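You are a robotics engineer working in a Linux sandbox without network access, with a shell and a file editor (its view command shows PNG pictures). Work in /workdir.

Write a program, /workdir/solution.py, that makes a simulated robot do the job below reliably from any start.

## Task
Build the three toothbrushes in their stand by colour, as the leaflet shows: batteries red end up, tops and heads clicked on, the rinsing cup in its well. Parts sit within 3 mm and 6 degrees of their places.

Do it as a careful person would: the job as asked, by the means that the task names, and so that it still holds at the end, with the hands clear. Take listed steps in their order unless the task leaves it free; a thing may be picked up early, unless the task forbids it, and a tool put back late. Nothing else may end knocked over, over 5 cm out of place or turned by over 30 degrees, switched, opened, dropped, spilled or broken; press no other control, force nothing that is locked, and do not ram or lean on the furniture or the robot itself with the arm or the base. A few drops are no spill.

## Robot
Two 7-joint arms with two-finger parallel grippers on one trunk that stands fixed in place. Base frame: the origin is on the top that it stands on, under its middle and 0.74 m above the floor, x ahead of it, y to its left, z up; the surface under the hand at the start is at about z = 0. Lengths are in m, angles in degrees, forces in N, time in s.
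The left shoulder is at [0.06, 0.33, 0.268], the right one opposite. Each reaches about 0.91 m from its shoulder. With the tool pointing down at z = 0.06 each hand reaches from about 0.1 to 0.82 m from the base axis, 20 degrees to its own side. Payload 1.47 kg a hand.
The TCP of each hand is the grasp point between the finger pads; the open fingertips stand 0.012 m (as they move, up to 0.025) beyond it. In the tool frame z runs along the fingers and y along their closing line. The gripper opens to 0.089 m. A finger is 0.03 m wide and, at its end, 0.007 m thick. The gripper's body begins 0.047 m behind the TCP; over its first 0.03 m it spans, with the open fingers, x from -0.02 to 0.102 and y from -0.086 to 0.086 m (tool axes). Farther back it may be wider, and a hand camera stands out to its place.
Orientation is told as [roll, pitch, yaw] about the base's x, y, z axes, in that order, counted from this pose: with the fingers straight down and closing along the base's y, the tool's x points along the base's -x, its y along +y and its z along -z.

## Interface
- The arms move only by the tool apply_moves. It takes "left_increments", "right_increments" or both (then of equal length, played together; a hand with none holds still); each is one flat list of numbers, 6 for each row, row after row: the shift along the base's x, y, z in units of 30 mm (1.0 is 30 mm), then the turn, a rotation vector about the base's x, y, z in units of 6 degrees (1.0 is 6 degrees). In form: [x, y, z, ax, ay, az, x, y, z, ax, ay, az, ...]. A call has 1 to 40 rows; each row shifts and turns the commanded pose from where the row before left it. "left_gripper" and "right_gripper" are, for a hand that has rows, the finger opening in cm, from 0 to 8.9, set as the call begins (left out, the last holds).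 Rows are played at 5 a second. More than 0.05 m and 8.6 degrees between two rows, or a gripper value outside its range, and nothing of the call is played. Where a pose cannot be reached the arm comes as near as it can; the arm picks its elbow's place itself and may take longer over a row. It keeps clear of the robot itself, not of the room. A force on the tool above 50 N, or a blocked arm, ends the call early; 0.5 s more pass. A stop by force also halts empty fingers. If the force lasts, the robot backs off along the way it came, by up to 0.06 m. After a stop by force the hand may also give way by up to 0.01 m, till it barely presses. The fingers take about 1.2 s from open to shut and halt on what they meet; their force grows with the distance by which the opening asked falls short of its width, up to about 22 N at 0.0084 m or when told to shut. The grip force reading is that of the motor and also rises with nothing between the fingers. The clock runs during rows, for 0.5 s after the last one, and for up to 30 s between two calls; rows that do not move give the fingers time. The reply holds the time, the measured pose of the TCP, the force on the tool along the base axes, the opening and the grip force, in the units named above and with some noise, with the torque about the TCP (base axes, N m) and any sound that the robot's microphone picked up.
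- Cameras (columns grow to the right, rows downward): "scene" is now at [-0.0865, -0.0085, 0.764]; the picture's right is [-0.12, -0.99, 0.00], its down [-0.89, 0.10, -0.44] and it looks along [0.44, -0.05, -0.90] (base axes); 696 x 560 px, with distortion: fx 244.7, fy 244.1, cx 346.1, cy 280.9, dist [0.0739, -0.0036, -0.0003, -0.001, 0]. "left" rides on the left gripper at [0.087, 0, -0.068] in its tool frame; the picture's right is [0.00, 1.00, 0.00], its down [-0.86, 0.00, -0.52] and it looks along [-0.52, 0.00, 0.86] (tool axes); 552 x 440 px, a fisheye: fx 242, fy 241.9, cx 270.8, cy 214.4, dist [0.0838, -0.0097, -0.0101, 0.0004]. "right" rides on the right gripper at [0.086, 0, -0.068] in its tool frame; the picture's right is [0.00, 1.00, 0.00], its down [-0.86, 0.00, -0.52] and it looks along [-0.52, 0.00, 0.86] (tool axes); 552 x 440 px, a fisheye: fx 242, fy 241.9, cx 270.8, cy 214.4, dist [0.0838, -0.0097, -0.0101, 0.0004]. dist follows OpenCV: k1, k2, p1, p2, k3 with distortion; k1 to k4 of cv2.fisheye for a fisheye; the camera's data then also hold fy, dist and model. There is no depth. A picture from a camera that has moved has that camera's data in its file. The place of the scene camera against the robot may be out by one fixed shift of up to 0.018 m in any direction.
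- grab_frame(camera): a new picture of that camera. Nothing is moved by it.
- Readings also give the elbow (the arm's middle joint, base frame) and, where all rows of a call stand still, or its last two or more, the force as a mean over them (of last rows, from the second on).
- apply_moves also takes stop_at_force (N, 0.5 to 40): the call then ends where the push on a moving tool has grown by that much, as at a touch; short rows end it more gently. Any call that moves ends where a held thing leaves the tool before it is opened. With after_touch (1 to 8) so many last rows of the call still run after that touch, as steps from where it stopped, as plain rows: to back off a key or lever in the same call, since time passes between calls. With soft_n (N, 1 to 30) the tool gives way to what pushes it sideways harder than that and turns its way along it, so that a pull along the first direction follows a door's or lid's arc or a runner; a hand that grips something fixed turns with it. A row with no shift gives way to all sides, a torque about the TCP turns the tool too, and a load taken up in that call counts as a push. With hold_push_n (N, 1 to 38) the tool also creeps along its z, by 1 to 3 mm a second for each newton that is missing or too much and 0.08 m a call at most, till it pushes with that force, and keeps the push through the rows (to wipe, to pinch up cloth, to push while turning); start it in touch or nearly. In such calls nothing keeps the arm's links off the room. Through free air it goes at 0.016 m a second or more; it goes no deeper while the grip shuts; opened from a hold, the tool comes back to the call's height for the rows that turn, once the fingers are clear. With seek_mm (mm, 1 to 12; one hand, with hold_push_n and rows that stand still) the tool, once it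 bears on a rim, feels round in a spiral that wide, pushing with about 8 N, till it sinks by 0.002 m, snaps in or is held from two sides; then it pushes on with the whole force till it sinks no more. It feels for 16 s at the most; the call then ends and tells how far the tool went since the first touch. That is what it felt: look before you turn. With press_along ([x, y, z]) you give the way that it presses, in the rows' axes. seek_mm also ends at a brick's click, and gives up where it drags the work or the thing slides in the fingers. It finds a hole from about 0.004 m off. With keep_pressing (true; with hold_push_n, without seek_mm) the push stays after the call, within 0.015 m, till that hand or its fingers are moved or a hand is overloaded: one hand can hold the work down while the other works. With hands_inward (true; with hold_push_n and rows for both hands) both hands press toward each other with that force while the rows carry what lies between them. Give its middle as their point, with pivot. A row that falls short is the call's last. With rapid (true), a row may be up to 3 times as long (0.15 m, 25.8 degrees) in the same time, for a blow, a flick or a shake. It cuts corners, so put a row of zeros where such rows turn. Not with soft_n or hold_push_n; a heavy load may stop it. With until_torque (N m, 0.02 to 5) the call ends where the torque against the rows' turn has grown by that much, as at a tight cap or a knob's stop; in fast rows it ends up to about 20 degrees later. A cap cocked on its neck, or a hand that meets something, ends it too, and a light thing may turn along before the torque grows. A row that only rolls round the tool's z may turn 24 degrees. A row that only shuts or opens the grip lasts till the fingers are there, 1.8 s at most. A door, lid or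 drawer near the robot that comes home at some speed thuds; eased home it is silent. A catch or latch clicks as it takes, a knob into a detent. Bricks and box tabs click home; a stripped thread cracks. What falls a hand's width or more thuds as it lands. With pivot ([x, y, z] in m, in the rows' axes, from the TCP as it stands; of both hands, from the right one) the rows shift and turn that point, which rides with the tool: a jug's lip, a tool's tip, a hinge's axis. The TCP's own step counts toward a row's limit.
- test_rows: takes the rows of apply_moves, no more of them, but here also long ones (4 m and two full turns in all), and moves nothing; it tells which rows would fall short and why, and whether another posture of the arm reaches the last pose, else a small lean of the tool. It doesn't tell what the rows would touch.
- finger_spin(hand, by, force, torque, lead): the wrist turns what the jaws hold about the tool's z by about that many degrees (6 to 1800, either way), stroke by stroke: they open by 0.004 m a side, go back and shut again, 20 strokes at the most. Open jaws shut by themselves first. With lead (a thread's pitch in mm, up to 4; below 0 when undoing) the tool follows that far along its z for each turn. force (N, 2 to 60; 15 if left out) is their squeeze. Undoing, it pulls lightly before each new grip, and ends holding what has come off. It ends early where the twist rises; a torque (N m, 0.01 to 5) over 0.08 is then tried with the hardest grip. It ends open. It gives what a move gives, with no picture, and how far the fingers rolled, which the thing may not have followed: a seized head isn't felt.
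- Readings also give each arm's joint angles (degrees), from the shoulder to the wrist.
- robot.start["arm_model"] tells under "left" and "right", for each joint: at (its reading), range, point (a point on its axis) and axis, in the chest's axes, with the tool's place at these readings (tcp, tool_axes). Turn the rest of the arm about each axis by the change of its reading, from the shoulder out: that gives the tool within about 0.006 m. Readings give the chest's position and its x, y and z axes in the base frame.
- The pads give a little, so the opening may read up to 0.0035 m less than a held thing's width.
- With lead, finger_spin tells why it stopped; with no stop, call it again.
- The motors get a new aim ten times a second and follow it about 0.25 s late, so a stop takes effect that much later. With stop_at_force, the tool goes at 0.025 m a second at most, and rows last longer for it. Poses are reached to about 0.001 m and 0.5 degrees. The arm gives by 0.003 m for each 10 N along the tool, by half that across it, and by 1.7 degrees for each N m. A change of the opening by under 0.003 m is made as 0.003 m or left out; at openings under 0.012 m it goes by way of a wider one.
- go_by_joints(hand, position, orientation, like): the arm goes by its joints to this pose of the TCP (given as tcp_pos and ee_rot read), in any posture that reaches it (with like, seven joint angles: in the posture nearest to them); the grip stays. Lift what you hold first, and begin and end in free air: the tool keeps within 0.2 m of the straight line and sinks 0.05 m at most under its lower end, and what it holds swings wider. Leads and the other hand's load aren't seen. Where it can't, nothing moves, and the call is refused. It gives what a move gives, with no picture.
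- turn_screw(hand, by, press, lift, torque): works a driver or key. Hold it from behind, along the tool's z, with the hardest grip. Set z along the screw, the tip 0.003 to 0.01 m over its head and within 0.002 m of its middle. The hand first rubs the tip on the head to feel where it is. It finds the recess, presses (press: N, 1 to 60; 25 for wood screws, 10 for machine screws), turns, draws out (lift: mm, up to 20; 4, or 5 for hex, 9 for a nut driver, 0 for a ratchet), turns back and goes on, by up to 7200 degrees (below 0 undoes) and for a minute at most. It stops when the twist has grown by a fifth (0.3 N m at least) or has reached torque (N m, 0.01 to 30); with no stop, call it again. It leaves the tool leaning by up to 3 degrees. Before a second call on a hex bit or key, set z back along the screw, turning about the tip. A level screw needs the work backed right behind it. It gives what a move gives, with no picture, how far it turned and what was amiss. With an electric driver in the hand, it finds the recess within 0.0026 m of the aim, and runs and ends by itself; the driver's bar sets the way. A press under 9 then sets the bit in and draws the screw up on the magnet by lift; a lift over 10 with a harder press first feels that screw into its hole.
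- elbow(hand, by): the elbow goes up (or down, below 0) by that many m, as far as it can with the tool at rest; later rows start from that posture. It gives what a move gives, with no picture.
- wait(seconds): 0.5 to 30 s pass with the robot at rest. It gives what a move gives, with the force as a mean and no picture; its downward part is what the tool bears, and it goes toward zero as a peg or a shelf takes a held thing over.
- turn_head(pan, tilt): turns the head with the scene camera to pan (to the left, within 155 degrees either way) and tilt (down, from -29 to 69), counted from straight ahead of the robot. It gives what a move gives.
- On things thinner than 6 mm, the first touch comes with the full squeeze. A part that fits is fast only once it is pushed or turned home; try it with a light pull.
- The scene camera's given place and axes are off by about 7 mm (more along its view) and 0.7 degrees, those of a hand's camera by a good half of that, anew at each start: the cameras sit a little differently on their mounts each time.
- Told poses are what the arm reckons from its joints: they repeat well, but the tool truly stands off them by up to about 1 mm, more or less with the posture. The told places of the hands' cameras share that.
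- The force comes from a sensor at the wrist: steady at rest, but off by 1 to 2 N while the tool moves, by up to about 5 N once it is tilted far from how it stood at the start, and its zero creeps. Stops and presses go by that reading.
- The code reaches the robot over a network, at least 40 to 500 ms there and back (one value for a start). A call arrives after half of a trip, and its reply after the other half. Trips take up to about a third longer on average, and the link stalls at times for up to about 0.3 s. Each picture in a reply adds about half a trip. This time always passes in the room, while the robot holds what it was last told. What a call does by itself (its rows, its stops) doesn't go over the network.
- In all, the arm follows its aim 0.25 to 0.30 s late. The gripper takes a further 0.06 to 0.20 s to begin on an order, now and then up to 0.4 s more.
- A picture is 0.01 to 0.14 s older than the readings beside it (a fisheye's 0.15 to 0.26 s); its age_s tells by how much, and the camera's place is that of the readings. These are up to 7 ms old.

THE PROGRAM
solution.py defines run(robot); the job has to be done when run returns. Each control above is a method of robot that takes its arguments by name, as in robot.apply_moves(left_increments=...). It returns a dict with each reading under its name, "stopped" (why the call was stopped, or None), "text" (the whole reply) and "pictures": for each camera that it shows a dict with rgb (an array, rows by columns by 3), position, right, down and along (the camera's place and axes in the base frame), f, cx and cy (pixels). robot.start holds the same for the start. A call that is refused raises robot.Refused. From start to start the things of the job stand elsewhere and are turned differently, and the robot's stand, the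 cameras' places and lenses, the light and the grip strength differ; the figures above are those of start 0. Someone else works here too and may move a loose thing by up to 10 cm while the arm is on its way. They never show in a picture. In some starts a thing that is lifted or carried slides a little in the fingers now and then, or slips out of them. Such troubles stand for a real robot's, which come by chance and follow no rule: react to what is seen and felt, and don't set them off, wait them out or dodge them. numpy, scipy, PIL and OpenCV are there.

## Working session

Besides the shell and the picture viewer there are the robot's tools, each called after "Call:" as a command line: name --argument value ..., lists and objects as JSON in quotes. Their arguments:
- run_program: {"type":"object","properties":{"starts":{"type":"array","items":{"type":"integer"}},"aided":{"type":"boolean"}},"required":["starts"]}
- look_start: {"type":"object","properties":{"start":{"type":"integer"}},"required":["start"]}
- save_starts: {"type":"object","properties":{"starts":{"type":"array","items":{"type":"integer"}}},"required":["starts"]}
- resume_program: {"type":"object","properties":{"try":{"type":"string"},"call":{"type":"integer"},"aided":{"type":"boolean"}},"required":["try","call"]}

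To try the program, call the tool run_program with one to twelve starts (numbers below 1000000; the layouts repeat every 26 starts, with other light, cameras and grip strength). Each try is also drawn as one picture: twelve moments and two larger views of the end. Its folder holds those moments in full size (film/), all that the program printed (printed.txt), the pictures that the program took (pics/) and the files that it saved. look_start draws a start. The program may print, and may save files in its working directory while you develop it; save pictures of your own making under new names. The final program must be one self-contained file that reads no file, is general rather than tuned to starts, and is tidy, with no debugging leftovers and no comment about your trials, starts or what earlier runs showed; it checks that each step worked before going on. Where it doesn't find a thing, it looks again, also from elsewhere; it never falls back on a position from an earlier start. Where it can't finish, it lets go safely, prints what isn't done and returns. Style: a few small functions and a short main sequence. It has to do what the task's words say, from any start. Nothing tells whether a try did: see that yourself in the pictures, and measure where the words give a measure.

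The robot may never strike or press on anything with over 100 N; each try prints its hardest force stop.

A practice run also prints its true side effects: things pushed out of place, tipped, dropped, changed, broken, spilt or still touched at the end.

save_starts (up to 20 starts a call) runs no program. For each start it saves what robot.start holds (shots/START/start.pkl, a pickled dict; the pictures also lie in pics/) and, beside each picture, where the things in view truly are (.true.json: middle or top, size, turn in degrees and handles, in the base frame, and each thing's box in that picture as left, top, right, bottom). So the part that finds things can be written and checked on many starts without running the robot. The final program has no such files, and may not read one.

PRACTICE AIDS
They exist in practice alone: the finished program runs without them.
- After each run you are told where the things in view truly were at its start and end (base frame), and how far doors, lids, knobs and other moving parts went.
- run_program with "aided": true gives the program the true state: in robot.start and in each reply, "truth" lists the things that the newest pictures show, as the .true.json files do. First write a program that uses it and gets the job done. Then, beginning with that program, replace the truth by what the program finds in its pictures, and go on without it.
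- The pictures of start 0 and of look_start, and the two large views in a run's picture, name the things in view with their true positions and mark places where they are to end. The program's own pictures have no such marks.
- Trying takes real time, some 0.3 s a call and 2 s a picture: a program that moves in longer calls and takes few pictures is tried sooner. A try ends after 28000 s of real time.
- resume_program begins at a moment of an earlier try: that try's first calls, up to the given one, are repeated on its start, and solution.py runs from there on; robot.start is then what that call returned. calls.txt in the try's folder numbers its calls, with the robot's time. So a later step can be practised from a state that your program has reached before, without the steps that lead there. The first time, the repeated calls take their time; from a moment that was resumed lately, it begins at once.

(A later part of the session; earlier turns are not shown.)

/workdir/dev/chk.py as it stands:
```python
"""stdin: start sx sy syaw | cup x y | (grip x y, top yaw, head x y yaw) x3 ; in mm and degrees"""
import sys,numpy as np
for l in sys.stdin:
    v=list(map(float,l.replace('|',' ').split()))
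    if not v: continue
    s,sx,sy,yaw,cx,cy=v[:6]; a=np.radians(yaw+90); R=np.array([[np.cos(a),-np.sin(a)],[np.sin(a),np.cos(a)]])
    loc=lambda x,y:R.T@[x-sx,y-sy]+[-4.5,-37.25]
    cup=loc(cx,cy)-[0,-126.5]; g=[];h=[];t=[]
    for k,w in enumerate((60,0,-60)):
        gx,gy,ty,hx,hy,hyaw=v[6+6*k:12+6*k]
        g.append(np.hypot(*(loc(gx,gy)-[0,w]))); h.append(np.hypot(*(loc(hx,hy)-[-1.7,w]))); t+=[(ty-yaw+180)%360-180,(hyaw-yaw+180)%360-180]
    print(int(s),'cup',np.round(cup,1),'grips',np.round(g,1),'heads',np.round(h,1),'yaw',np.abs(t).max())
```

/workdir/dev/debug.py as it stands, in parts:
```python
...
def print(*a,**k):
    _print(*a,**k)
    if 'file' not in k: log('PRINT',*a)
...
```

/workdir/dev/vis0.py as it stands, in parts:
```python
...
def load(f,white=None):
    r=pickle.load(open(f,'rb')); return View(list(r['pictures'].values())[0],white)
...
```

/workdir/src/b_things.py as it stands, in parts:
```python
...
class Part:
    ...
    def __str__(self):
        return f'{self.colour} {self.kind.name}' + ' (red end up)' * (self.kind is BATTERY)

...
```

View /workdir/v.png

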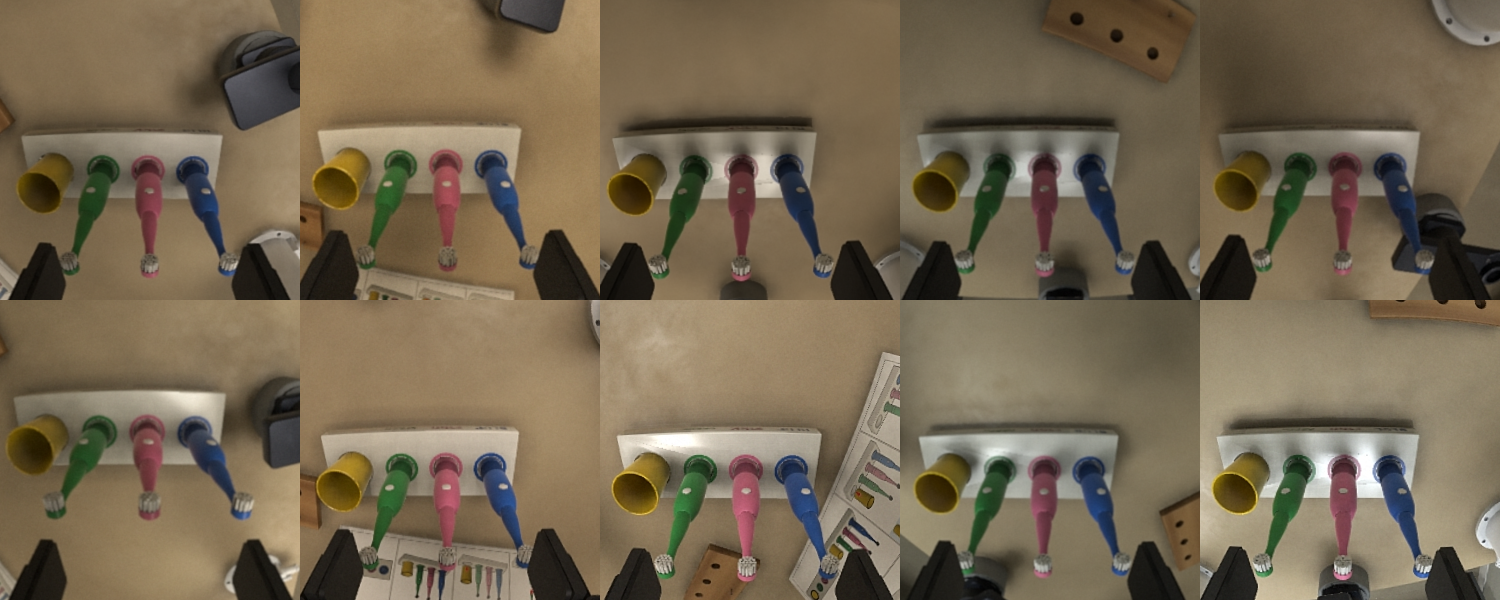

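Call:
run_program --starts '[114,115,116,117,118,119,120,121,122,123,124,125]'

```text
start 114: the program ran to its end; ended at 1059 s after 639 calls; force stops 0; side effects: none; picture: runs/039_start114/film.png
truly, at the start (base frame, m): toothbrush stand middle [0.328, 0.119, 0.015], turned -89.0 degrees; rinsing cup middle [0.312, -0.304, 0.041], turned -143.0 degrees; blue brush grip middle [0.174, 0.507, 0.037], turned 97.0 degrees; battery middle [0.199, 0.125, 0.025], turned 68.0 degrees; pink brush grip middle [0.485, 0.365, 0.037], turned -173.0 degrees; battery middle [0.132, -0.125, 0.025], turned 109.0 degrees; green brush grip middle [0.452, 0.054, 0.037], turned 136.0 degrees; battery middle [0.486, 0.112, 0.025], turned -110.0 degrees; blue motor top middle [0.311, 0.42, 0.014], turned 32.0 degrees; blue brush head middle [0.469, -0.182, 0.054], turned -104.0 degrees; pink motor top middle [0.428, 0.262, 0.014], turned -43.0 degrees; pink brush head middle [0.456, -0.231, 0.054], turned -104.0 degrees; green motor top middle [0.408, 0.392, 0.014], turned 109.0 degrees; green brush head middle [0.481, -0.134, 0.054], turned -104.0 degrees; parts block middle [0.443, -0.176, 0.016], turned -104.0 degrees; leaflet middle [0.666, 0.08, 0.133], turned -87.0 degrees
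truly, at the end (base frame, m): toothbrush stand middle [0.328, 0.119, 0.015], turned -89.0 degrees; rinsing cup middle [0.334, 0.029, 0.051], turned -129.0 degrees; blue brush grip middle [0.329, 0.217, 0.047], turned 23.0 degrees; pink brush grip middle [0.331, 0.157, 0.047], turned 141.0 degrees; green brush grip middle [0.333, 0.097, 0.047], turned 152.0 degrees; blue motor top middle [0.329, 0.217, 0.113], turned -88.0 degrees; blue brush head middle [0.328, 0.217, 0.171], turned -88.0 degrees; pink motor top middle [0.331, 0.157, 0.113], turned -90.0 degrees; pink brush head middle [0.329, 0.157, 0.171], turned -88.0 degrees; green motor top middle [0.333, 0.097, 0.113], turned -87.0 degrees; green brush head middle [0.331, 0.097, 0.171], turned -88.0 degrees
the toothbrushes are built and the cup is in its well

start 115: the program ran to its end; ended at 1232 s after 633 calls; force stops 0; side effects: none; picture: runs/039_start115/film.png
truly, at the start (base frame, m): toothbrush stand middle [0.281, 0.05, 0.015], turned -92.0 degrees; rinsing cup middle [0.275, -0.369, 0.041], turned 103.0 degrees; blue brush grip middle [0.195, 0.449, 0.037], turned -114.0 degrees; battery middle [0.173, 0.072, 0.025], turned -38.0 degrees; pink brush grip middle [0.162, 0.218, 0.037], turned -139.0 degrees; battery middle [0.437, -0.042, 0.025], turned 150.0 degrees; green brush grip middle [0.442, 0.122, 0.037], turned -166.0 degrees; battery middle [0.104, -0.091, 0.025], turned -175.0 degrees; blue motor top middle [0.401, 0.421, 0.014], turned -30.0 degrees; blue brush head middle [0.32, -0.207, 0.054], turned -106.0 degrees; pink motor top middle [0.434, 0.227, 0.014], turned -175.0 degrees; pink brush head middle [0.307, -0.255, 0.054], turned -106.0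 degrees; green motor top middle [0.41, 0.327, 0.014], turned -4.0 degrees; green brush head middle [0.334, -0.159, 0.054], turned -106.0 degrees; leaflet middle [0.619, 0.125, 0.133], turned -93.0 degrees; parts block middle [0.295, -0.2, 0.016], turned -106.0 degrees
truly, at the end (base frame, m): toothbrush stand middle [0.281, 0.05, 0.015], turned -92.0 degrees; rinsing cup middle [0.282, -0.04, 0.051], turned 117.0 degrees; blue brush grip middle [0.288, 0.148, 0.047], turned 169.0 degrees; pink brush grip middle [0.287, 0.088, 0.047], turned -157.0 degrees; green brush grip middle [0.284, 0.028, 0.047], turned 163.0 degrees; blue motor top middle [0.288, 0.148, 0.113], turned -91.0 degrees; blue brush head middle [0.287, 0.148, 0.171], turned -92.0 degrees; pink motor top middle [0.287, 0.088, 0.113], turned -92.0 degrees; pink brush head middle [0.285, 0.088, 0.171], turned -92.0 degrees; green motor top middle [0.284, 0.028, 0.113], turned -91.0 degrees; green brush head middle [0.283, 0.028, 0.171], turned -92.0 degrees; parts block middle [0.294, -0.199, 0.016], turned -105.0 degrees
the toothbrushes are built and the cup is in its well

start 116: the program ran to its end; ended at 1278 s after 656 calls; force stops 0; side effects: none; picture: runs/039_start116/film.png
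truly, at the start (base frame, m): toothbrush stand middle [0.381, -0.057, 0.015], turned 38.0 degrees; rinsing cup middle [0.237, -0.445, 0.041], turned -162.0 degrees; blue brush grip middle [0.223, 0.291, 0.037], turned 79.0 degrees; battery middle [0.175, -0.256, 0.025], turned -58.0 degrees; pink brush grip middle [0.556, 0.252, 0.037], turned 97.0 degrees; battery middle [0.234, -0.333, 0.025], turned 112.0 degrees; green brush grip middle [0.457, 0.23, 0.037], turned 97.0 degrees; battery middle [0.333, -0.267, 0.025], turned 4.0 degrees; blue motor top middle [0.384, 0.359, 0.014], turned 129.0 degrees; blue brush head middle [0.473, -0.31, 0.054], turned -101.0 degrees; pink motor top middle [0.403, 0.165, 0.014], turned 97.0 degrees; pink brush head middle [0.464, -0.359, 0.054], turned -101.0 degrees; green motor top middle [0.293, 0.223, 0.014], turned -51.0 degrees; green brush head middle [0.482, -0.261, 0.054], turned -101.0 degrees; parts block middle [0.447, -0.305, 0.016], turned -101.0 degrees; leaflet middle [0.655, -0.064, 0.133], turned -84.0 degrees
truly, at the end (base frame, m): toothbrush stand middle [0.381, -0.057, 0.015], turned 38.0 degrees; rinsing cup middle [0.449, 0.002, 0.051], turned -52.0 degrees; blue brush grip middle [0.301, -0.113, 0.047], turned 102.0 degrees; pink brush grip middle [0.349, -0.076, 0.047], turned 46.0 degrees; green brush grip middle [0.396, -0.039, 0.047], turned 61.0 degrees; blue motor top middle [0.301, -0.113, 0.113], turned 38.0 degrees; blue brush head middle [0.302, -0.115, 0.171], turned 39.0 degrees; pink motor top middle [0.349, -0.076, 0.113], turned 37.0 degrees; pink brush head middle [0.35, -0.077, 0.171], turned 38.0 degrees; green motor top middle [0.396, -0.039, 0.113], turned 39.0 degrees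; green brush head middle [0.397, -0.04, 0.171], turned 38.0 degrees; parts block middle [0.446, -0.306, 0.016], turned -101.0 degrees
the fingers did not close on the yellow cup; looking again
the toothbrushes are built and the cup is in its well

start 117: the program ran to its end; ended at 1105 s after 637 calls; force stops 0; side effects: none; picture: runs/039_start117/film.png
truly, at the start (base frame, m): toothbrush stand middle [0.231, -0.013, 0.015], turned -164.0 degrees; rinsing cup middle [0.147, -0.463, 0.041], turned -26.0 degrees; blue brush grip middle [0.385, 0.176, 0.037], turned -74.0 degrees; battery middle [0.187, -0.127, 0.025], turned 129.0 degrees; pink brush grip middle [0.403, 0.328, 0.037], turned 44.0 degrees; battery middle [0.386, -0.47, 0.025], turned 18.0 degrees; green brush grip middle [0.482, -0.125, 0.037], turned -173.0 degrees; battery middle [0.221, -0.389, 0.025], turned -31.0 degrees; blue motor top middle [0.483, 0.258, 0.014], turned 3.0 degrees; blue brush head middle [0.473, -0.287, 0.054], turned -95.0 degrees; pink motor top middle [0.461, 0.077, 0.014], turned -4.0 degrees; pink brush head middle [0.468, -0.337, 0.054], turned -95.0 degrees; green motor top middle [0.297, 0.166, 0.014], turned 62.0 degrees; green brush head middle [0.477, -0.237, 0.054], turned -95.0 degrees; parts block middle [0.447, -0.285, 0.016], turned -95.0 degrees; leaflet middle [0.652, -0.157, 0.133], turned -97.0 degrees
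truly, at the end (base frame, m): toothbrush stand middle [0.231, -0.014, 0.015], turned -164.0 degrees; rinsing cup middle [0.146, -0.043, 0.051], turned -84.0 degrees; blue brush grip middle [0.327, 0.01, 0.047], turned -101.0 degrees; pink brush grip middle [0.269, -0.006, 0.047], turned -14.0 degrees; green brush grip middle [0.212, -0.023, 0.047], turned -141.0 degrees; blue motor top middle [0.327, 0.01, 0.113], turned -163.0 degrees; blue brush head middle [0.326, 0.012, 0.171], turned -163.0 degrees; pink motor top middle [0.269, -0.006, 0.113], turned -163.0 degrees; pink brush head middle [0.269, -0.005, 0.171], turned -164.0 degrees; green motor top middle [0.212, -0.023, 0.113], turned -164.0 degrees; green brush head middle [0.211, -0.022, 0.171], turned -164.0 degrees; parts block middle [0.446, -0.287, 0.016], turned -95.0 degrees
the toothbrushes are built and the cup is in its well

start 118: the program ran to its end; ended at 1722 s after 847 calls; force stops 0; side effects: none; picture: runs/039_start118/film.png
truly, at the start (base frame, m): toothbrush stand middle [0.269, 0.014, 0.015], turned 8.0 degrees; rinsing cup middle [0.438, -0.452, 0.041], turned -49.0 degrees; blue brush grip middle [0.51, 0.122, 0.037], turned 42.0 degrees; battery middle [0.467, -0.222, 0.025], turned -101.0 degrees; pink brush grip middle [0.449, -0.008, 0.037], turned -3.0 degrees; battery middle [0.578, -0.161, 0.025], turned -23.0 degrees; green brush grip middle [0.208, 0.255, 0.037], turned 128.0 degrees; battery middle [0.529, -0.233, 0.025], turned 4.0 degrees; blue motor top middle [0.424, 0.247, 0.014], turned 89.0 degrees; blue brush head middle [0.396, -0.249, 0.054], turned -101.0 degrees; pink motor top middle [0.393, 0.149, 0.014], turned 91.0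 degrees; pink brush head middle [0.387, -0.298, 0.054], turned -101.0 degrees; green motor top middle [0.497, 0.211, 0.014], turned 34.0 degrees; green brush head middle [0.406, -0.2, 0.054], turned -101.0 degrees; parts block middle [0.37, -0.244, 0.016], turned -101.0 degrees; leaflet middle [0.662, 0.086, 0.133], turned -90.0 degrees
truly, at the end (base frame, m): toothbrush stand middle [0.269, 0.014, 0.015], turned 8.0 degrees; rinsing cup middle [0.358, 0.031, 0.051], turned 20.0 degrees; blue brush grip middle [0.173, 0.004, 0.047], turned -10.0 degrees; pink brush grip middle [0.231, 0.012, 0.047], turned 18.0 degrees; green brush grip middle [0.291, 0.021, 0.047], turned 138.0 degrees; blue motor top middle [0.173, 0.004, 0.113], turned 9.0 degrees; blue brush head middle [0.173, 0.002, 0.171], turned 9.0 degrees; pink motor top middle [0.231, 0.012, 0.113], turned 7.0 degrees; pink brush head middle [0.231, 0.01, 0.171], turned 9.0 degrees; green motor top middle [0.291, 0.021, 0.113], turned 8.0 degrees; green brush head middle [0.291, 0.02, 0.171], turned 9.0 degrees; parts block middle [0.369, -0.245, 0.016], turned -101.0 degrees
the pink top slipped out of the fingers; looking again
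the green top slipped out of the fingers; looking again
the toothbrushes are built and the cup is in its well

start 119: the program ran to its end; ended at 1294 s after 766 calls; force stops 0; side effects: none; picture: runs/039_start119/film.png
truly, at the start (base frame, m): toothbrush stand middle [0.298, 0.16, 0.015], turned 117.0 degrees; rinsing cup middle [0.187, -0.115, 0.041], turned -82.0 degrees; blue brush grip middle [0.461, 0.307, 0.037], turned -172.0 degrees; battery middle [0.431, 0.236, 0.025], turned -32.0 degrees; pink brush grip middle [0.149, 0.474, 0.037], turned 108.0 degrees; battery middle [0.43, -0.303, 0.025], turned -74.0 degrees; green brush grip middle [0.448, 0.118, 0.037], turned 117.0 degrees; battery middle [0.199, -0.173, 0.025], turned -126.0 degrees; blue motor top middle [0.394, 0.466, 0.014], turned -144.0 degrees; blue brush head middle [0.423, -0.15, 0.054], turned -107.0 degrees; pink motor top middle [0.374, 0.346, 0.014], turned -164.0 degrees; pink brush head middle [0.408, -0.198, 0.054], turned -107.0 degrees; green motor top middle [0.275, 0.422, 0.014], turned -22.0 degrees; green brush head middle [0.437, -0.102, 0.054], turned -107.0 degrees; leaflet middle [0.609, 0.114, 0.133], turned -91.0 degrees; parts block middle [0.398, -0.143, 0.016], turned -107.0 degrees
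truly, at the end (base frame, m): toothbrush stand middle [0.298, 0.16, 0.015], turned 117.0 degrees; rinsing cup middle [0.253, 0.239, 0.051], turned -56.0 degrees; blue brush grip middle [0.338, 0.071, 0.047], turned 152.0 degrees; pink brush grip middle [0.311, 0.124, 0.047], turned -5.0 degrees; green brush grip middle [0.284, 0.178, 0.047], turned 115.0 degrees; blue motor top middle [0.338, 0.071, 0.113], turned 115.0 degrees; blue brush head middle [0.34, 0.071, 0.171], turned 117.0 degrees; pink motor top middle [0.311, 0.124, 0.113], turned 118.0 degrees; pink brush head middle [0.313, 0.125, 0.171], turned 116.0 degrees; green motor top middle [0.284, 0.178, 0.113], turned 117.0 degrees; green brush head middle [0.286, 0.178, 0.171], turned 116.0 degrees
the blue top slipped out of the fingers; looking again
the green head has slid in the fingers and may have turned; looking again
the toothbrushes are built and the cup is in its well

start 120: the program ran to its end; ended at 1186 s after 612 calls; force stops 0; side effects: none; picture: runs/039_start120/film.png
truly, at the start (base frame, m): toothbrush stand middle [0.231, 0.001, 0.015], turned 79.0 degrees; rinsing cup middle [0.356, -0.326, 0.041], turned 28.0 degrees; blue brush grip middle [0.303, 0.208, 0.037], turned -24.0 degrees; battery middle [0.432, 0.054, 0.025], turned 115.0 degrees; pink brush grip middle [0.156, 0.404, 0.037], turned -43.0 degrees; battery middle [0.393, 0.115, 0.025], turned 28.0 degrees; green brush grip middle [0.346, 0.082, 0.037], turned -56.0 degrees; battery middle [0.301, -0.242, 0.025], turned 83.0 degrees; blue motor top middle [0.371, 0.364, 0.014], turned 84.0 degrees; blue brush head middle [0.504, -0.227, 0.054], turned -94.0 degrees; pink motor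 top middle [0.52, 0.135, 0.014], turned -96.0 degrees; pink brush head middle [0.501, -0.277, 0.054], turned -94.0 degrees; green motor top middle [0.487, 0.298, 0.014], turned -89.0 degrees; green brush head middle [0.508, -0.178, 0.054], turned -94.0 degrees; leaflet middle [0.665, -0.018, 0.133], turned -88.0 degrees; parts block middle [0.478, -0.226, 0.016], turned -94.0 degrees
truly, at the end (base frame, m): toothbrush stand middle [0.231, 0.001, 0.015], turned 79.0 degrees; rinsing cup middle [0.244, 0.09, 0.051], turned 93.0 degrees; blue brush grip middle [0.208, -0.093, 0.047], turned -73.0 degrees; pink brush grip middle [0.219, -0.034, 0.047], turned -25.0 degrees; green brush grip middle [0.23, 0.024, 0.047], turned -36.0 degrees; blue motor top middle [0.208, -0.093, 0.113], turned 78.0 degrees; blue brush head middle [0.21, -0.094, 0.171], turned 80.0 degrees; pink motor top middle [0.219, -0.034, 0.113], turned 79.0 degrees; pink brush head middle [0.221, -0.035, 0.171], turned 80.0 degrees; green motor top middle [0.23, 0.024, 0.113], turned 81.0 degrees; green brush head middle [0.232, 0.024, 0.171], turned 80.0 degrees
the toothbrushes are built and the cup is in its well

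start 121: the program ran to its end; ended at 1531 s after 827 calls; force stops 0; side effects: none; picture: runs/039_start121/film.png
truly, at the start (base frame, m): toothbrush stand middle [0.23, -0.027, 0.015], turned -37.0 degrees; rinsing cup middle [0.185, -0.378, 0.041], turned -91.0 degrees; blue brush grip middle [0.44, 0.195, 0.037], turned 126.0 degrees; battery middle [0.473, 0.06, 0.025], turned -56.0 degrees; pink brush grip middle [0.302, 0.299, 0.037], turned 150.0 degrees; battery middle [0.45, -0.11, 0.025], turned 64.0 degrees; green brush grip middle [0.483, -0.017, 0.037], turned -119.0 degrees; battery middle [0.467, -0.329, 0.025], turned -87.0 degrees; blue motor top middle [0.552, 0.199, 0.014], turned -98.0 degrees; blue brush head middle [0.439, -0.311, 0.054], turned -106.0 degrees; pink motor top middle [0.36, 0.129, 0.014], turned -167.0 degrees; pink brush head middle [0.426, -0.359, 0.054], turned -106.0 degrees; green motor top middle [0.372, 0.212, 0.014], turned -112.0 degrees; green brush head middle [0.453, -0.263, 0.054], turned -106.0 degrees; parts block middle [0.414, -0.304, 0.016], turned -106.0 degrees; leaflet middle [0.666, -0.09, 0.133], turned -87.0 degrees
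truly, at the end (base frame, m): toothbrush stand middle [0.23, -0.027, 0.015], turned -37.0 degrees; rinsing cup middle [0.305, -0.078, 0.051], turned -84.0 degrees; blue brush grip middle [0.154, 0.035, 0.047], turned 72.0 degrees; pink brush grip middle [0.203, -0.002, 0.047], turned 85.0 degrees; green brush grip middle [0.25, -0.037, 0.047], turned -141.0 degrees; blue motor top middle [0.154, 0.035, 0.113], turned -38.0 degrees; blue brush head middle [0.153, 0.033, 0.171], turned -37.0 degrees; pink motor top middle [0.203, -0.002, 0.113], turned -37.0 degrees; pink brush head middle [0.202, -0.003, 0.171], turned -35.0 degrees; green motor top middle [0.25, -0.037, 0.113], turned -36.0 degrees; green brush head middle [0.249, -0.038, 0.171], turned -37.0 degrees; parts block middle [0.412, -0.305, 0.016], turned -106.0 degrees
the green top slipped out of the fingers; looking again
the pink head has slid in the fingers and may have turned; looking again
the toothbrushes are built and the cup is in its well

start 122: the program ran to its end; ended at 1159 s after 709 calls; force stops 0; side effects: none; picture: runs/039_start122/film.png
truly, at the start (base frame, m): toothbrush stand middle [0.321, -0.047, 0.015], turned -9.0 degrees; rinsing cup middle [0.219, -0.245, 0.041], turned -141.0 degrees; blue brush grip middle [0.414, 0.352, 0.037], turned 122.0 degrees; battery middle [0.262, -0.338, 0.025], turned 116.0 degrees; pink brush grip middle [0.316, 0.143, 0.037], turned -72.0 degrees; battery middle [0.239, -0.145, 0.025], turned 155.0 degrees; green brush grip middle [0.253, 0.179, 0.037], turned -2.0 degrees; battery middle [0.302, -0.263, 0.025], turned -178.0 degrees; blue motor top middle [0.484, 0.345, 0.014], turned 118.0 degrees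; blue brush head middle [0.428, -0.264, 0.054], turned -95.0 degrees; pink motor top middle [0.335, 0.218, 0.014], turned 1.0 degrees; pink brush head middle [0.423, -0.314, 0.054], turned -95.0 degrees; green motor top middle [0.438, 0.172, 0.014], turned 60.0 degrees; green brush head middle [0.432, -0.214, 0.054], turned -95.0 degrees; parts block middle [0.401, -0.262, 0.016], turned -95.0 degrees; leaflet middle [0.603, 0.066, 0.133], turned -93.0 degrees
truly, at the end (base frame, m): toothbrush stand middle [0.321, -0.047, 0.015], turned -9.0 degrees; rinsing cup middle [0.411, -0.056, 0.051], turned -149.0 degrees; blue brush grip middle [0.225, -0.028, 0.047], turned 52.0 degrees; pink brush grip middle [0.284, -0.037, 0.047], turned -96.0 degrees; green brush grip middle [0.343, -0.046, 0.047], turned -10.0 degrees; blue motor top middle [0.225, -0.028, 0.113], turned -9.0 degrees; blue brush head middle [0.225, -0.03, 0.171], turned -9.0 degrees; pink motor top middle [0.284, -0.037, 0.113], turned -9.0 degrees; pink brush head middle [0.284, -0.038, 0.171], turned -8.0 degrees; green motor top middle [0.343, -0.046, 0.113], turned -10.0 degrees; green brush head middle [0.343, -0.048, 0.171], turned -8.0 degrees; parts block middle [0.4, -0.264, 0.016], turned -95.0 degrees
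the pink head has slid in the fingers and may have turned; looking again
the toothbrushes are built and the cup is in its well

start 123: the program ran to its end; ended at 1684 s after 845 calls; force stops 0; side effects: none; picture: runs/039_start123/film.png
truly, at the start (base frame, m): toothbrush stand middle [0.273, 0.11, 0.015], turned 134.0 degrees; rinsing cup middle [0.135, -0.193, 0.041], turned 158.0 degrees; blue brush grip middle [0.453, 0.239, 0.037], turned -173.0 degrees; battery middle [0.292, -0.084, 0.025], turned -147.0 degrees; pink brush grip middle [0.192, 0.379, 0.037], turned -141.0 degrees; battery middle [0.238, -0.059, 0.025], turned -41.0 degrees; green brush grip middle [0.285, 0.316, 0.037], turned 105.0 degrees; battery middle [0.339, -0.292, 0.025], turned -5.0 degrees; blue motor top middle [0.416, 0.482, 0.014], turned -61.0 degrees; blue brush head middle [0.497, -0.168, 0.054], turned -96.0 degrees; pink motor top middle [0.391, 0.302, 0.014], turned 179.0 degrees; pink brush head middle [0.492, -0.218, 0.054], turned -96.0 degrees; green motor top middle [0.438, 0.415, 0.014], turned 89.0 degrees; green brush head middle [0.503, -0.119, 0.054], turned -96.0 degrees; parts block middle [0.471, -0.166, 0.016], turned -96.0 degrees; leaflet middle [0.66, 0.094, 0.133], turned -91.0 degrees
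truly, at the end (base frame, m): toothbrush stand middle [0.273, 0.11, 0.015], turned 134.0 degrees; rinsing cup middle [0.208, 0.172, 0.051], turned -67.0 degrees; blue brush grip middle [0.338, 0.037, 0.047], turned 155.0 degrees; pink brush grip middle [0.296, 0.081, 0.047], turned 157.0 degrees; green brush grip middle [0.255, 0.123, 0.047], turned 52.0 degrees; blue motor top middle [0.338, 0.037, 0.113], turned 134.0 degrees; blue brush head middle [0.339, 0.039, 0.171], turned 134.0 degrees; pink motor top middle [0.296, 0.081, 0.113], turned 134.0 degrees; pink brush head middle [0.298, 0.082, 0.171], turned 134.0 degrees; green motor top middle [0.255, 0.123, 0.113], turned 134.0 degrees; green brush head middle [0.256, 0.124, 0.171], turned 134.0 degrees
the blue top slipped out of the fingers; looking again
the green top slipped out of the fingers; looking again
the toothbrushes are built and the cup is in its well

start 124: the program ran to its end; ended at 1455 s after 789 calls; force stops 0; side effects: none; picture: runs/039_start124/film.png
truly, at the start (base frame, m): toothbrush stand middle [0.248, 0.046, 0.015], turned 42.0 degrees; rinsing cup middle [0.175, -0.365, 0.041], turned -96.0 degrees; blue brush grip middle [0.569, 0.23, 0.037], turned 58.0 degrees; battery middle [0.38, -0.223, 0.025], turned -81.0 degrees; pink brush grip middle [0.386, 0.335, 0.037], turned -107.0 degrees; battery middle [0.318, -0.233, 0.025], turned -76.0 degrees; green brush grip middle [0.289, 0.225, 0.037], turned -71.0 degrees; battery middle [0.278, -0.308, 0.025], turned -137.0 degrees; blue motor top middle [0.368, 0.446, 0.014], turned -74.0 degrees; blue brush head middle [0.463, -0.197, 0.054], turned -68.0 degrees; pink motor top middle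 [0.459, 0.083, 0.014], turned -173.0 degrees; pink brush head middle [0.481, -0.244, 0.054], turned -68.0 degrees; green motor top middle [0.472, 0.226, 0.014], turned 163.0 degrees; green brush head middle [0.444, -0.151, 0.054], turned -68.0 degrees; parts block middle [0.438, -0.207, 0.016], turned -68.0 degrees; leaflet middle [0.672, -0.048, 0.133], turned -88.0 degrees
truly, at the end (base frame, m): toothbrush stand middle [0.247, 0.047, 0.015], turned 41.0 degrees; rinsing cup middle [0.313, 0.11, 0.051], turned -73.0 degrees; blue brush grip middle [0.171, -0.014, 0.047], turned -5.0 degrees; pink brush grip middle [0.217, 0.026, 0.047], turned -167.0 degrees; green brush grip middle [0.262, 0.065, 0.047], turned -105.0 degrees; blue motor top middle [0.171, -0.014, 0.113], turned 40.0 degrees; blue brush head middle [0.173, -0.015, 0.171], turned 41.0 degrees; pink motor top middle [0.217, 0.026, 0.113], turned 42.0 degrees; pink brush head middle [0.218, 0.025, 0.171], turned 41.0 degrees; green motor top middle [0.262, 0.065, 0.113], turned 39.0 degrees; green brush head middle [0.263, 0.064, 0.171], turned 42.0 degrees; parts block middle [0.437, -0.206, 0.016], turned -68.0 degrees
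the green head has slid in the fingers and may have turned; looking again
the green head has slid in the fingers and may have turned; looking again
the toothbrushes are built and the cup is in its well

start 125: the program ran to its end; ended at 1014 s after 613 calls; force stops 0; side effects: none; picture: runs/039_start125/film.png
truly, at the start (base frame, m): toothbrush stand middle [0.235, -0.046, 0.015], turned 106.0 degrees; rinsing cup middle [0.264, -0.375, 0.041], turned 64.0 degrees; blue brush grip middle [0.428, 0.286, 0.037], turned 15.0 degrees; battery middle [0.376, -0.126, 0.025], turned -95.0 degrees; pink brush grip middle [0.487, 0.164, 0.037], turned 138.0 degrees; battery middle [0.388, -0.027, 0.025], turned 152.0 degrees; green brush grip middle [0.308, 0.388, 0.037], turned 119.0 degrees; battery middle [0.364, 0.081, 0.025], turned -160.0 degrees; blue motor top middle [0.415, 0.17, 0.037], turned -50.0 degrees; blue brush head middle [0.473, -0.304, 0.054], turned -98.0 degrees; pink motor top middle [0.452, 0.073, 0.014], turned -145.0 degrees; pink brush head middle [0.466, -0.354, 0.054], turned -98.0 degrees; green motor top middle [0.324, 0.237, 0.014], turned 1.0 degrees; green brush head middle [0.48, -0.255, 0.054], turned -98.0 degrees; leaflet middle [0.639, -0.028, 0.133], turned -85.0 degrees; parts block middle [0.447, -0.3, 0.016], turned -98.0 degrees
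truly, at the end (base frame, m): toothbrush stand middle [0.235, -0.046, 0.015], turned 106.0 degrees; rinsing cup middle [0.207, 0.04, 0.051], turned 139.0 degrees; blue brush grip middle [0.257, -0.14, 0.047], turned -44.0 degrees; pink brush grip middle [0.24, -0.083, 0.047], turned 92.0 degrees; green brush grip middle [0.224, -0.025, 0.047], turned 45.0 degrees; blue motor top middle [0.257, -0.14, 0.113], turned 106.0 degrees; blue brush head middle [0.259, -0.139, 0.171], turned 106.0 degrees; pink motor top middle [0.24, -0.083, 0.113], turned 105.0 degrees; pink brush head middle [0.242, -0.082, 0.171], turned 106.0 degrees; green motor top middle [0.224, -0.025, 0.113], turned 106.0 degrees; green brush head middle [0.226, -0.024, 0.171], turned 106.0 degrees; parts block middle [0.447, -0.299, 0.016], turned -98.0 degrees
the toothbrushes are built and the cup is in its well
```

```bash
cd /workdir; for r in runs/0*; do grep -h "slipped out" $r/printed.txt 2>/dev/null | sed "s|^|$(basename $r) |"; done | grep -v '^03[3467]\|^02[6-9]x' | awk '{print $1,$3,$4}' | tr '\n' ';' ; echo; grep -l "INJECT\|inject" runs/*/log.txt | sed 's|runs/||; s|_start.*||' | sort -u | tr '\n' ' '
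```

```text
016_start2 pink top;016_start3 green head;017_start3 blue battery;017_start3 blue top;024_start13 pink top;025_start15 pink battery;025_start15 green battery;026_start27 green top;026_start32 blue top;030_start43 blue grip;030_start43 blue head;030_start43 yellow cup;030_start44 pink grip;030_start44 blue head;030_start44 yellow cup;030_start46 pink grip;030_start46 blue head;030_start47 blue grip;030_start47 blue head;030_start47 yellow cup;030_start48 pink grip;030_start48 blue top;030_start48 green top;030_start48 pink head;030_start48 yellow cup;030_start50 blue grip;030_start50 green head;030_start50 yellow cup;030_start51 blue grip;030_start51 pink head;030_start51 yellow cup;031_start44 pink grip;031_start44 pink battery;031_start44 green top;031_start44 blue head;031_start44 yellow cup;031_start46 pink grip;031_start46 blue battery;031_start46 pink top;031_start46 blue head;031_start46 blue head;031_start46 yellow cup;031_start56 pink grip;031_start56 pink battery;031_start56 blue top;031_start56 green head;031_start56 yellow cup;031_start57 blue grip;031_start57 pink battery;031_start57 pink top;031_start57 pink head;031_start57 pink head;031_start59 pink grip;031_start59 blue battery;031_start59 green top;031_start59 green head;031_start59 yellow cup;031_start60 green grip;031_start60 blue battery;031_start60 blue top;031_start60 green top;031_start60 blue head;031_start60 yellow cup;032_start59 blue top;035_start26 blue top;035_start26 green top;035_start47 blue grip;035_start47 green top;035_start48 green top;035_start59 blue battery;035_start59 pink battery;035_start59 pink top;035_start65 blue battery;035_start65 pink top;035_start70 pink grip;035_start70 pink top;035_start71 pink top;038_start104 blue top;039_start118 pink top;039_start118 green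 top;039_start119 blue top;039_start121 green top;039_start123 blue top;039_start123 green top;
```

```bash
cd /workdir && for r in 024_start13 026_start27 026_start32 032_start59 035_start26 035_start47 035_start48 035_start59 035_start65 035_start70 035_start71; do echo "== $r"; grep -B6 "PRINT.*slipped out" runs/$r/log.txt | grep "PLAN\|PRINT\|txt" | sed -e 's/ (red end up)//; s/  */ /g' | cut -c1-170; done
```

```text
== 024_start13
 747.9 #439 PLAN pink top left cost 1.4 from (47.9 7.7 4.5) tw 52 p -0 to (26.9 -0.8 12.1) tw 14 p -0
 772.8 #451 txt: heard: thud | stopped (left hand): the held thing left the tool; the commanded pose is now the measured one
 772.8 #451 PRINT the pink top slipped out of the fingers; looking again
== 026_start27
 824.0 #433 PLAN green top left cost 1.9 from (43.9 19.7 4.4) tw -60 p -20 to (26.1 -9.4 12.0) tw 39 p -20
 842.5 #442 txt: stopped in row 4 (left hand): the held thing left the tool; the commanded pose is now the measured one
 842.5 #442 PRINT the green top slipped out of the fingers; looking again
== 026_start32
 486.2 #276 PLAN blue top left cost 0.3 from (27.9 48.0 4.5) tw 12 p -0 to (30.9 17.3 12.1) tw -125 p -0
 506.9 #287 txt: heard: thud | stopped (left hand): the held thing left the tool; the commanded pose is now the measured one
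 506.9 #287 PRINT the blue top slipped out of the fingers; looking again
== 032_start59
 427.9 #240 PLAN blue top left cost 4.7 from (46.4 20.0 3.2) tw 11 p -35 to (43.1 21.6 3.1) tw -75 p 59
 448.0 #249 txt: heard: thud | stopped in row 4 (left hand): the held thing left the tool; the commanded pose is now the measured one
 448.0 #249 PRINT the blue top slipped out of the fingers; looking again
== 035_start26
 449.2 #275 PLAN blue top left cost 0.8 from (28.2 40.5 4.4) tw 31 p -20 to (13.2 8.0 12.0) tw -11 p -20
 470.9 #286 txt: heard: thud | stopped (left hand): the held thing left the tool; the commanded pose is now the measured one
 470.9 #286 PRINT the blue top slipped out of the fingers; looking again
 713.7 #431 PLAN green top left cost 3.9 from (38.0 36.2 3.2) tw 30 p -40 to (36.0 30.2 3.3) tw 127 p 54
 732.5 #440 txt: heard: thud
 733.1 #441 txt: stopped in row 1 (left hand): the held thing left the tool; the commanded pose is now the measured one
 733.1 #441 PRINT the green top slipped out of the fingers; looking again
== 035_start47
 125.9 #79 PLAN blue grip left cost 0.7 from (42.8 28.8 6.4) tw 83 p -20 to (26.0 -14.0 7.4) tw 88 p -20
 150.0 #89 txt: heard: thud | stopped in row 2 (left hand): the held thing left the tool; the commanded pose is now the measured one
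 150.0 #89 PRINT the blue grip slipped out of the fingers; looking again
 930.1 #492 PLAN green top left cost 1.4 from (32.1 23.9 4.5) tw 50 p -0 to (22.5 -2.6 12.1) tw 111 p -0
 951.8 #501 txt: stopped in row 4 (left hand): the held thing left the tool; the commanded pose is now the measured one
 951.8 #501 PRINT the green top slipped out of the fingers; looking again
== 035_start48
 763.5 #422 PLAN green top left cost 1.4 from (39.8 35.9 4.5) tw -16 p -0 to (21.4 4.1 12.1) tw 29 p -0
 782.7 #431 txt: stopped in row 4 (left hand): the held thing left the tool; the commanded pose is now the measured one
 782.7 #431 PRINT the green top slipped out of the fingers; looking again
== 035_start59
 276.0 #162 PLAN blue battery right cost 0.7 from (24.0 -43.9 5.9) tw -45 p -20 to (47.4 -14.0 10.5) tw -43 p -20
 295.6 #172 txt: stopped in row 1 (right hand): the held thing left the tool; the commanded pose is now the measured one
 295.6 #172 PRINT the blue battery slipped out of the fingers; looking again
 404.3 #233 PLAN pink battery right cost 4.6 from (18.7 -47.2 3.2) tw 56 p -40 to (25.2 -41.9 3.4) tw 135 p 50
 426.4 #243 txt: heard: thud | stopped in row 3 (right hand): the held thing left the tool; the commanded pose is now the measured one
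 426.4 #243 PRINT the pink battery slipped out of the fingers; looking again
 765.1 #432 PLAN pink top right cost 1.8 from (30.4 -2.1 4.5) tw 17 p -0 to (41.5 -15.9 12.1) tw 70 p -0
 787.4 #442 txt: stopped in row 4 (right hand): the held thing left the tool; the commanded pose is now the measured one
 787.4 #442 PRINT the pink top slipped out of the fingers; looking again
== 035_start65
 261.5 #168 PLAN blue battery right cost 0.0 from (38.4 -47.1 6.0) tw 37 p -0 to (32.5 0.9 10.6) tw 36 p -0
 285.3 #180 txt: heard: thud | stopped (right hand): the held thing left the tool; the commanded pose is now the measured one
 285.3 #180 PRINT the blue battery slipped out of the fingers; looking again
 685.9 #406 PLAN pink top left cost 1.5 from (44.9 7.7 2.8) tw 29 p 0 to (43.7 11.8 2.8) tw 59 p 0
 728.7 #426 PLAN pink top left cost 4.0 from (44.4 12.3 3.2) tw 44 p -40 to (47.1 6.4 3.3) tw 115 p 54
 748.0 #435 txt: stopped in row 4 (left hand): the held thing left the tool; the commanded pose is now the measured one
 748.0 #435 PRINT the pink top slipped out of the fingers; looking again
== 035_start70
 163.8 #110 PLAN pink grip left cost 0.0 from (31.6 14.4 6.5) tw 36 p -0 to (28.4 -3.6 7.5) tw 35 p -0
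 186.1 #122 txt: heard: thud | stopped (left hand): the held thing left the tool; the commanded pose is now the measured one
 186.1 #122 PRINT the pink grip slipped out of the fingers; looking again
 744.2 #424 PLAN pink top left cost 4.2 from (33.0 21.9 3.2) tw 16 p -35 to (32.0 21.8 3.1) tw -111 p 59
 767.3 #435 txt: heard: thud | stopped (left hand): the held thing left the tool; the commanded pose is now the measured one
 767.3 #435 PRINT the pink top slipped out of the fingers; looking again
== 035_start71
 631.8 #358 PLAN pink top left cost 1.5 from (43.8 19.9 4.5) tw 53 p -0 to (29.6 7.9 12.1) tw -59 p -0
 652.3 #367 txt: stopped in row 4 (left hand): the held thing left the tool; the commanded pose is now the measured one
 652.3 #367 PRINT the pink top slipped out of the fingers; looking again
```

```bash
cd /workdir && ls runs/039_start116/pics/*.png | tail -22 | xargs -n1 basename | tr '\n' ' '; python3 - <<'EOF'
from PIL import Image, ImageDraw
import glob,os
fs=sorted(glob.glob('runs/039_start116/pics/*.png'))[-19:-4]
W=Image.new('RGB',(5*300,3*240))
for i,f in enumerate(fs):
    im=Image.open(f).resize((300,240)); ImageDraw.Draw(im).text((4,4),os.path.basename(f),fill='white'); W.paste(im,(300*(i%5),240*(i//5)))
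W.save('v.png')
EOF
python3 dev/chk.py <<'EOF'
114 328 119 -89 | 334 29 | 329 217 -88 328 217 -88 | 331 157 -90 329 157 -88 | 333 97 -87 331 97 -88
115 281 50 -92 | 282 -40 | 288 148 -91 287 148 -92 | 287 88 -92 285 88 -92 | 284 28 -91 283 28 -92
116 381 -57 38 | 449 2 | 301 -113 38 302 -115 39 | 349 -76 37 350 -77 38 | 396 -39 39 397 -40 38
117 231 -14 -164 | 146 -43 | 327 10 -163 326 12 -163 | 269 -6 -163 269 -5 -164 | 212 -23 -164 211 -22 -164
118 269 14 8 | 358 31 | 173 4 9 173 2 9 | 231 12 7 231 10 9 | 291 21 8 291 20 9
119 298 160 117 | 253 239 | 338 71 115 340 71 117 | 311 124 118 313 125 116 | 284 178 117 286 178 116
120 231 1 79 | 244 90 | 208 -93 78 210 -94 80 | 219 -34 79 221 -35 80 | 230 24 81 232 24 80
121 230 -27 -37 | 305 -78 | 154 35 -38 153 33 -37 | 203 -2 -37 202 -3 -35 | 250 -37 -36 249 -38 -37
122 321 -47 -9 | 411 -56 | 225 -28 -9 225 -30 -9 | 284 -37 -9 284 -38 -8 | 343 -46 -10 343 -48 -8
123 273 110 134 | 208 172 | 338 37 134 339 39 134 | 296 81 134 298 82 134 | 255 123 134 256 124 134
124 247 47 41 | 313 110 | 171 -14 40 173 -15 41 | 217 26 42 218 25 41 | 262 65 39 263 64 42
125 235 -46 106 | 207 40 | 257 -140 106 259 -139 106 | 240 -83 105 242 -82 106 | 224 -25 106 226 -24 106
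EOF
```

```text
561_right.png 571_right.png 579_right.png 589_right.png 601_right.png 610_right.png 621_left.png 625_left.png 628_left.png 631_left.png 635_right.png 638_right.png 641_right.png 644_right.png 651_right.png 661_right.png 671_right.png 682_right.png 691_right.png 699_right.png 706_right.png 713_right.png 114 cup [-0.1 -0.8] grips [1.9 1.1 0.7] heads [1.3 1.3 0.7] yaw 2.0
115 cup [-0.4 -0.7] grips [1.3 1.  1.1] heads [0.9 0.9 0.8] yaw 1.0
116 cup [ 0.1 -0.7] grips [0.7 0.4 0.5] heads [0.7 0.7 0.8] yaw 1.0
117 cup [-0.1 -0.5] grips [2.  2.3 2.3] heads [2.  2.  1.5] yaw 1.0
118 cup [-0.1 -1.2] grips [1.3 1.4 0.6] heads [1.4 1.7 0.2] yaw 1.0
119 cup [-0.3 -1.6] grips [0.3 0.8 0.4] heads [1.1 0.8 1.3] yaw 2.0
120 cup [-0.3 -0.6] grips [0.6 0.9 0.9] heads [0.3 0.1 0.6] yaw 2.0
121 cup [-0.1 -1.3] grips [1.  1.  0.9] heads [1.3 0.7 1. ] yaw 2.0
122 cup [ 0.7 -1. ] grips [0.9 1.  1.2] heads [1.1 0.8 0.9] yaw 1.0
123 cup [-0.8 -0.5] grips [0.7 1.  1.1] heads [1.  1.4 0.9] yaw 0.0
124 cup [-0.3 -1.9] grips [0.7 1.1 0.8] heads [1.3 1.  0.7] yaw 2.0
125 cup [-1.3 -1.1] grips [0.9 0.9 0.5] heads [1.3 0.8 0.9] yaw 1.0
```

View /workdir/v.png

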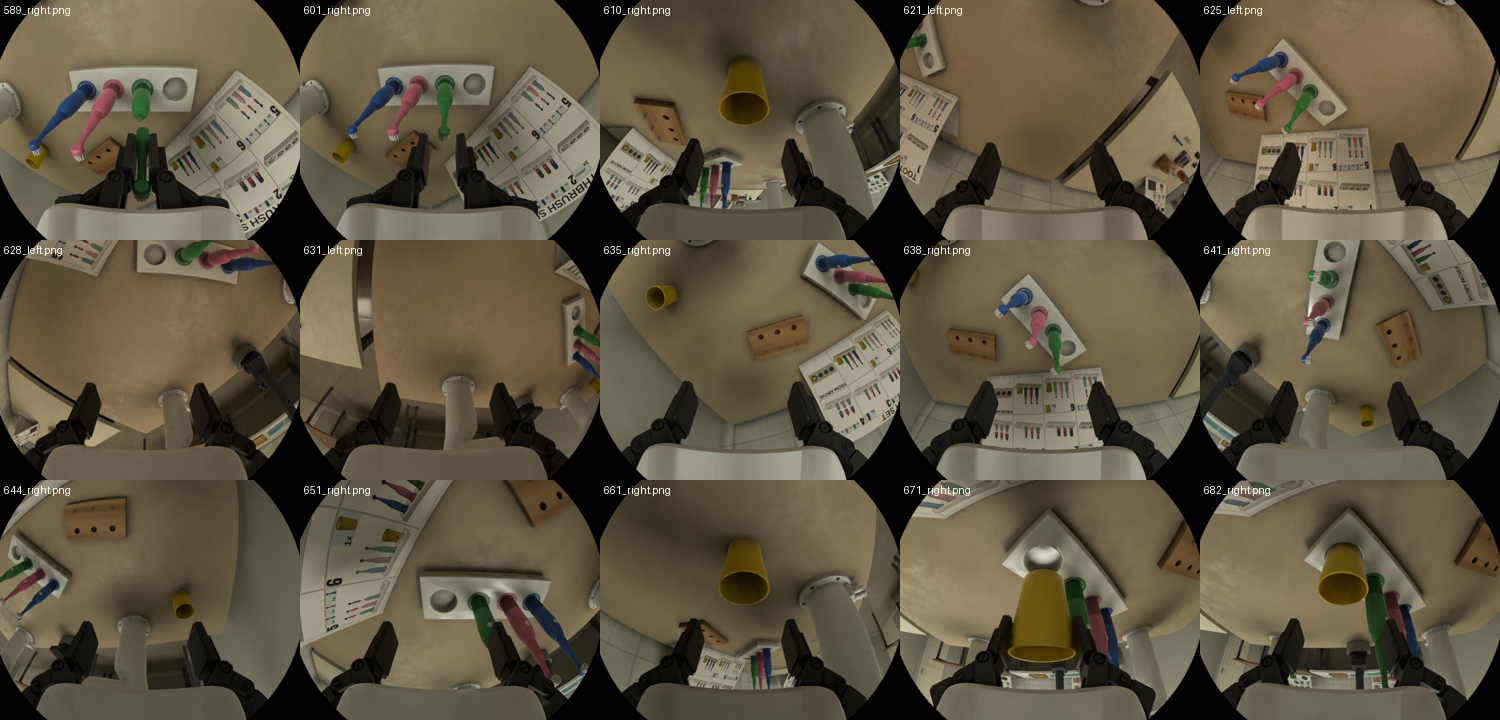

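```bash
cd /workdir && python3 - <<'EOF'
import json,glob,pickle,numpy as np
for n in (610,661):
    d=json.load(open(f'runs/039_start116/pics/{n}_right.json')); print(n,np.round(d['position'],3),np.round(d['along'],2))
rows={}
for f in sorted(glob.glob('runs/0[23]*/record.pkl')):
    try: R=pickle.load(open(f,'rb'))['record']
    except Exception as e: continue
    last=[r['truth'] for r in R if r.get('truth') and r['tag']=='seated']
    if not last: continue
    tr={}
    for T in last[-4:]:
        for t in T: tr[t['name']]=t
    st=[t for n,t in tr.items() if 'stand' in n]
    if not st: continue
    st=st[0]; a=np.radians(st['yaw']+90); Rm=np.array([[np.cos(a),-np.sin(a)],[np.sin(a),np.cos(a)]])
    for n,t in tr.items():
        for k,z in (('grip',.047),('top',.113),('head',.171),('cup',.051)):
            if k in n and abs(t['centre'][2]-z)<.002:
                w={'blue':60,'pink':0,'gree':-60,'rins':-126.5}[n[:4]]
                p=Rm.T@(np.array(t['centre'][:2])-st['centre'][:2])*1e3+[-4.5,-37.25]-[0,w]
                rows.setdefault(k,[]).append(p)
print(st)
for k,v in rows.items():
    v=np.array(v); m=v.mean(0); d=np.linalg.norm(v-m,axis=1); print(k,len(v),'mean',m.round(2),'sd',v.std(0).round(2),'max from mean',np.sort(d)[-5:].round(2))
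EOF
```

```text
610 [ 0.239 -0.553  0.179] [-0.    0.78 -0.63]
661 [ 0.117 -0.6    0.179] [ 0.39  0.68 -0.63]
{'name': 'toothbrush stand', 'centre': [0.198, -0.153, 0.015], 'size': [0.265, 0.096, 0.03], 'yaw': 4.0, 'tilt': 0, 'foot_top_z': [0.0, 0.03]}
cup 52 mean [-0.33 -1.03] sd [0.68 0.41] max from mean [1.18 1.18 1.2  1.27 1.27]
grip 191 mean [-0.36  0.24] sd [0.63 0.65] max from mean [1.77 1.78 1.85 1.9  2.4 ]
top 187 mean [-0.34  0.24] sd [0.61 0.65] max from mean [1.69 1.75 1.79 1.85 2.41]
head 172 mean [-2.03  0.27] sd [0.65 0.62] max from mean [1.51 1.53 1.6  1.67 1.77]
```

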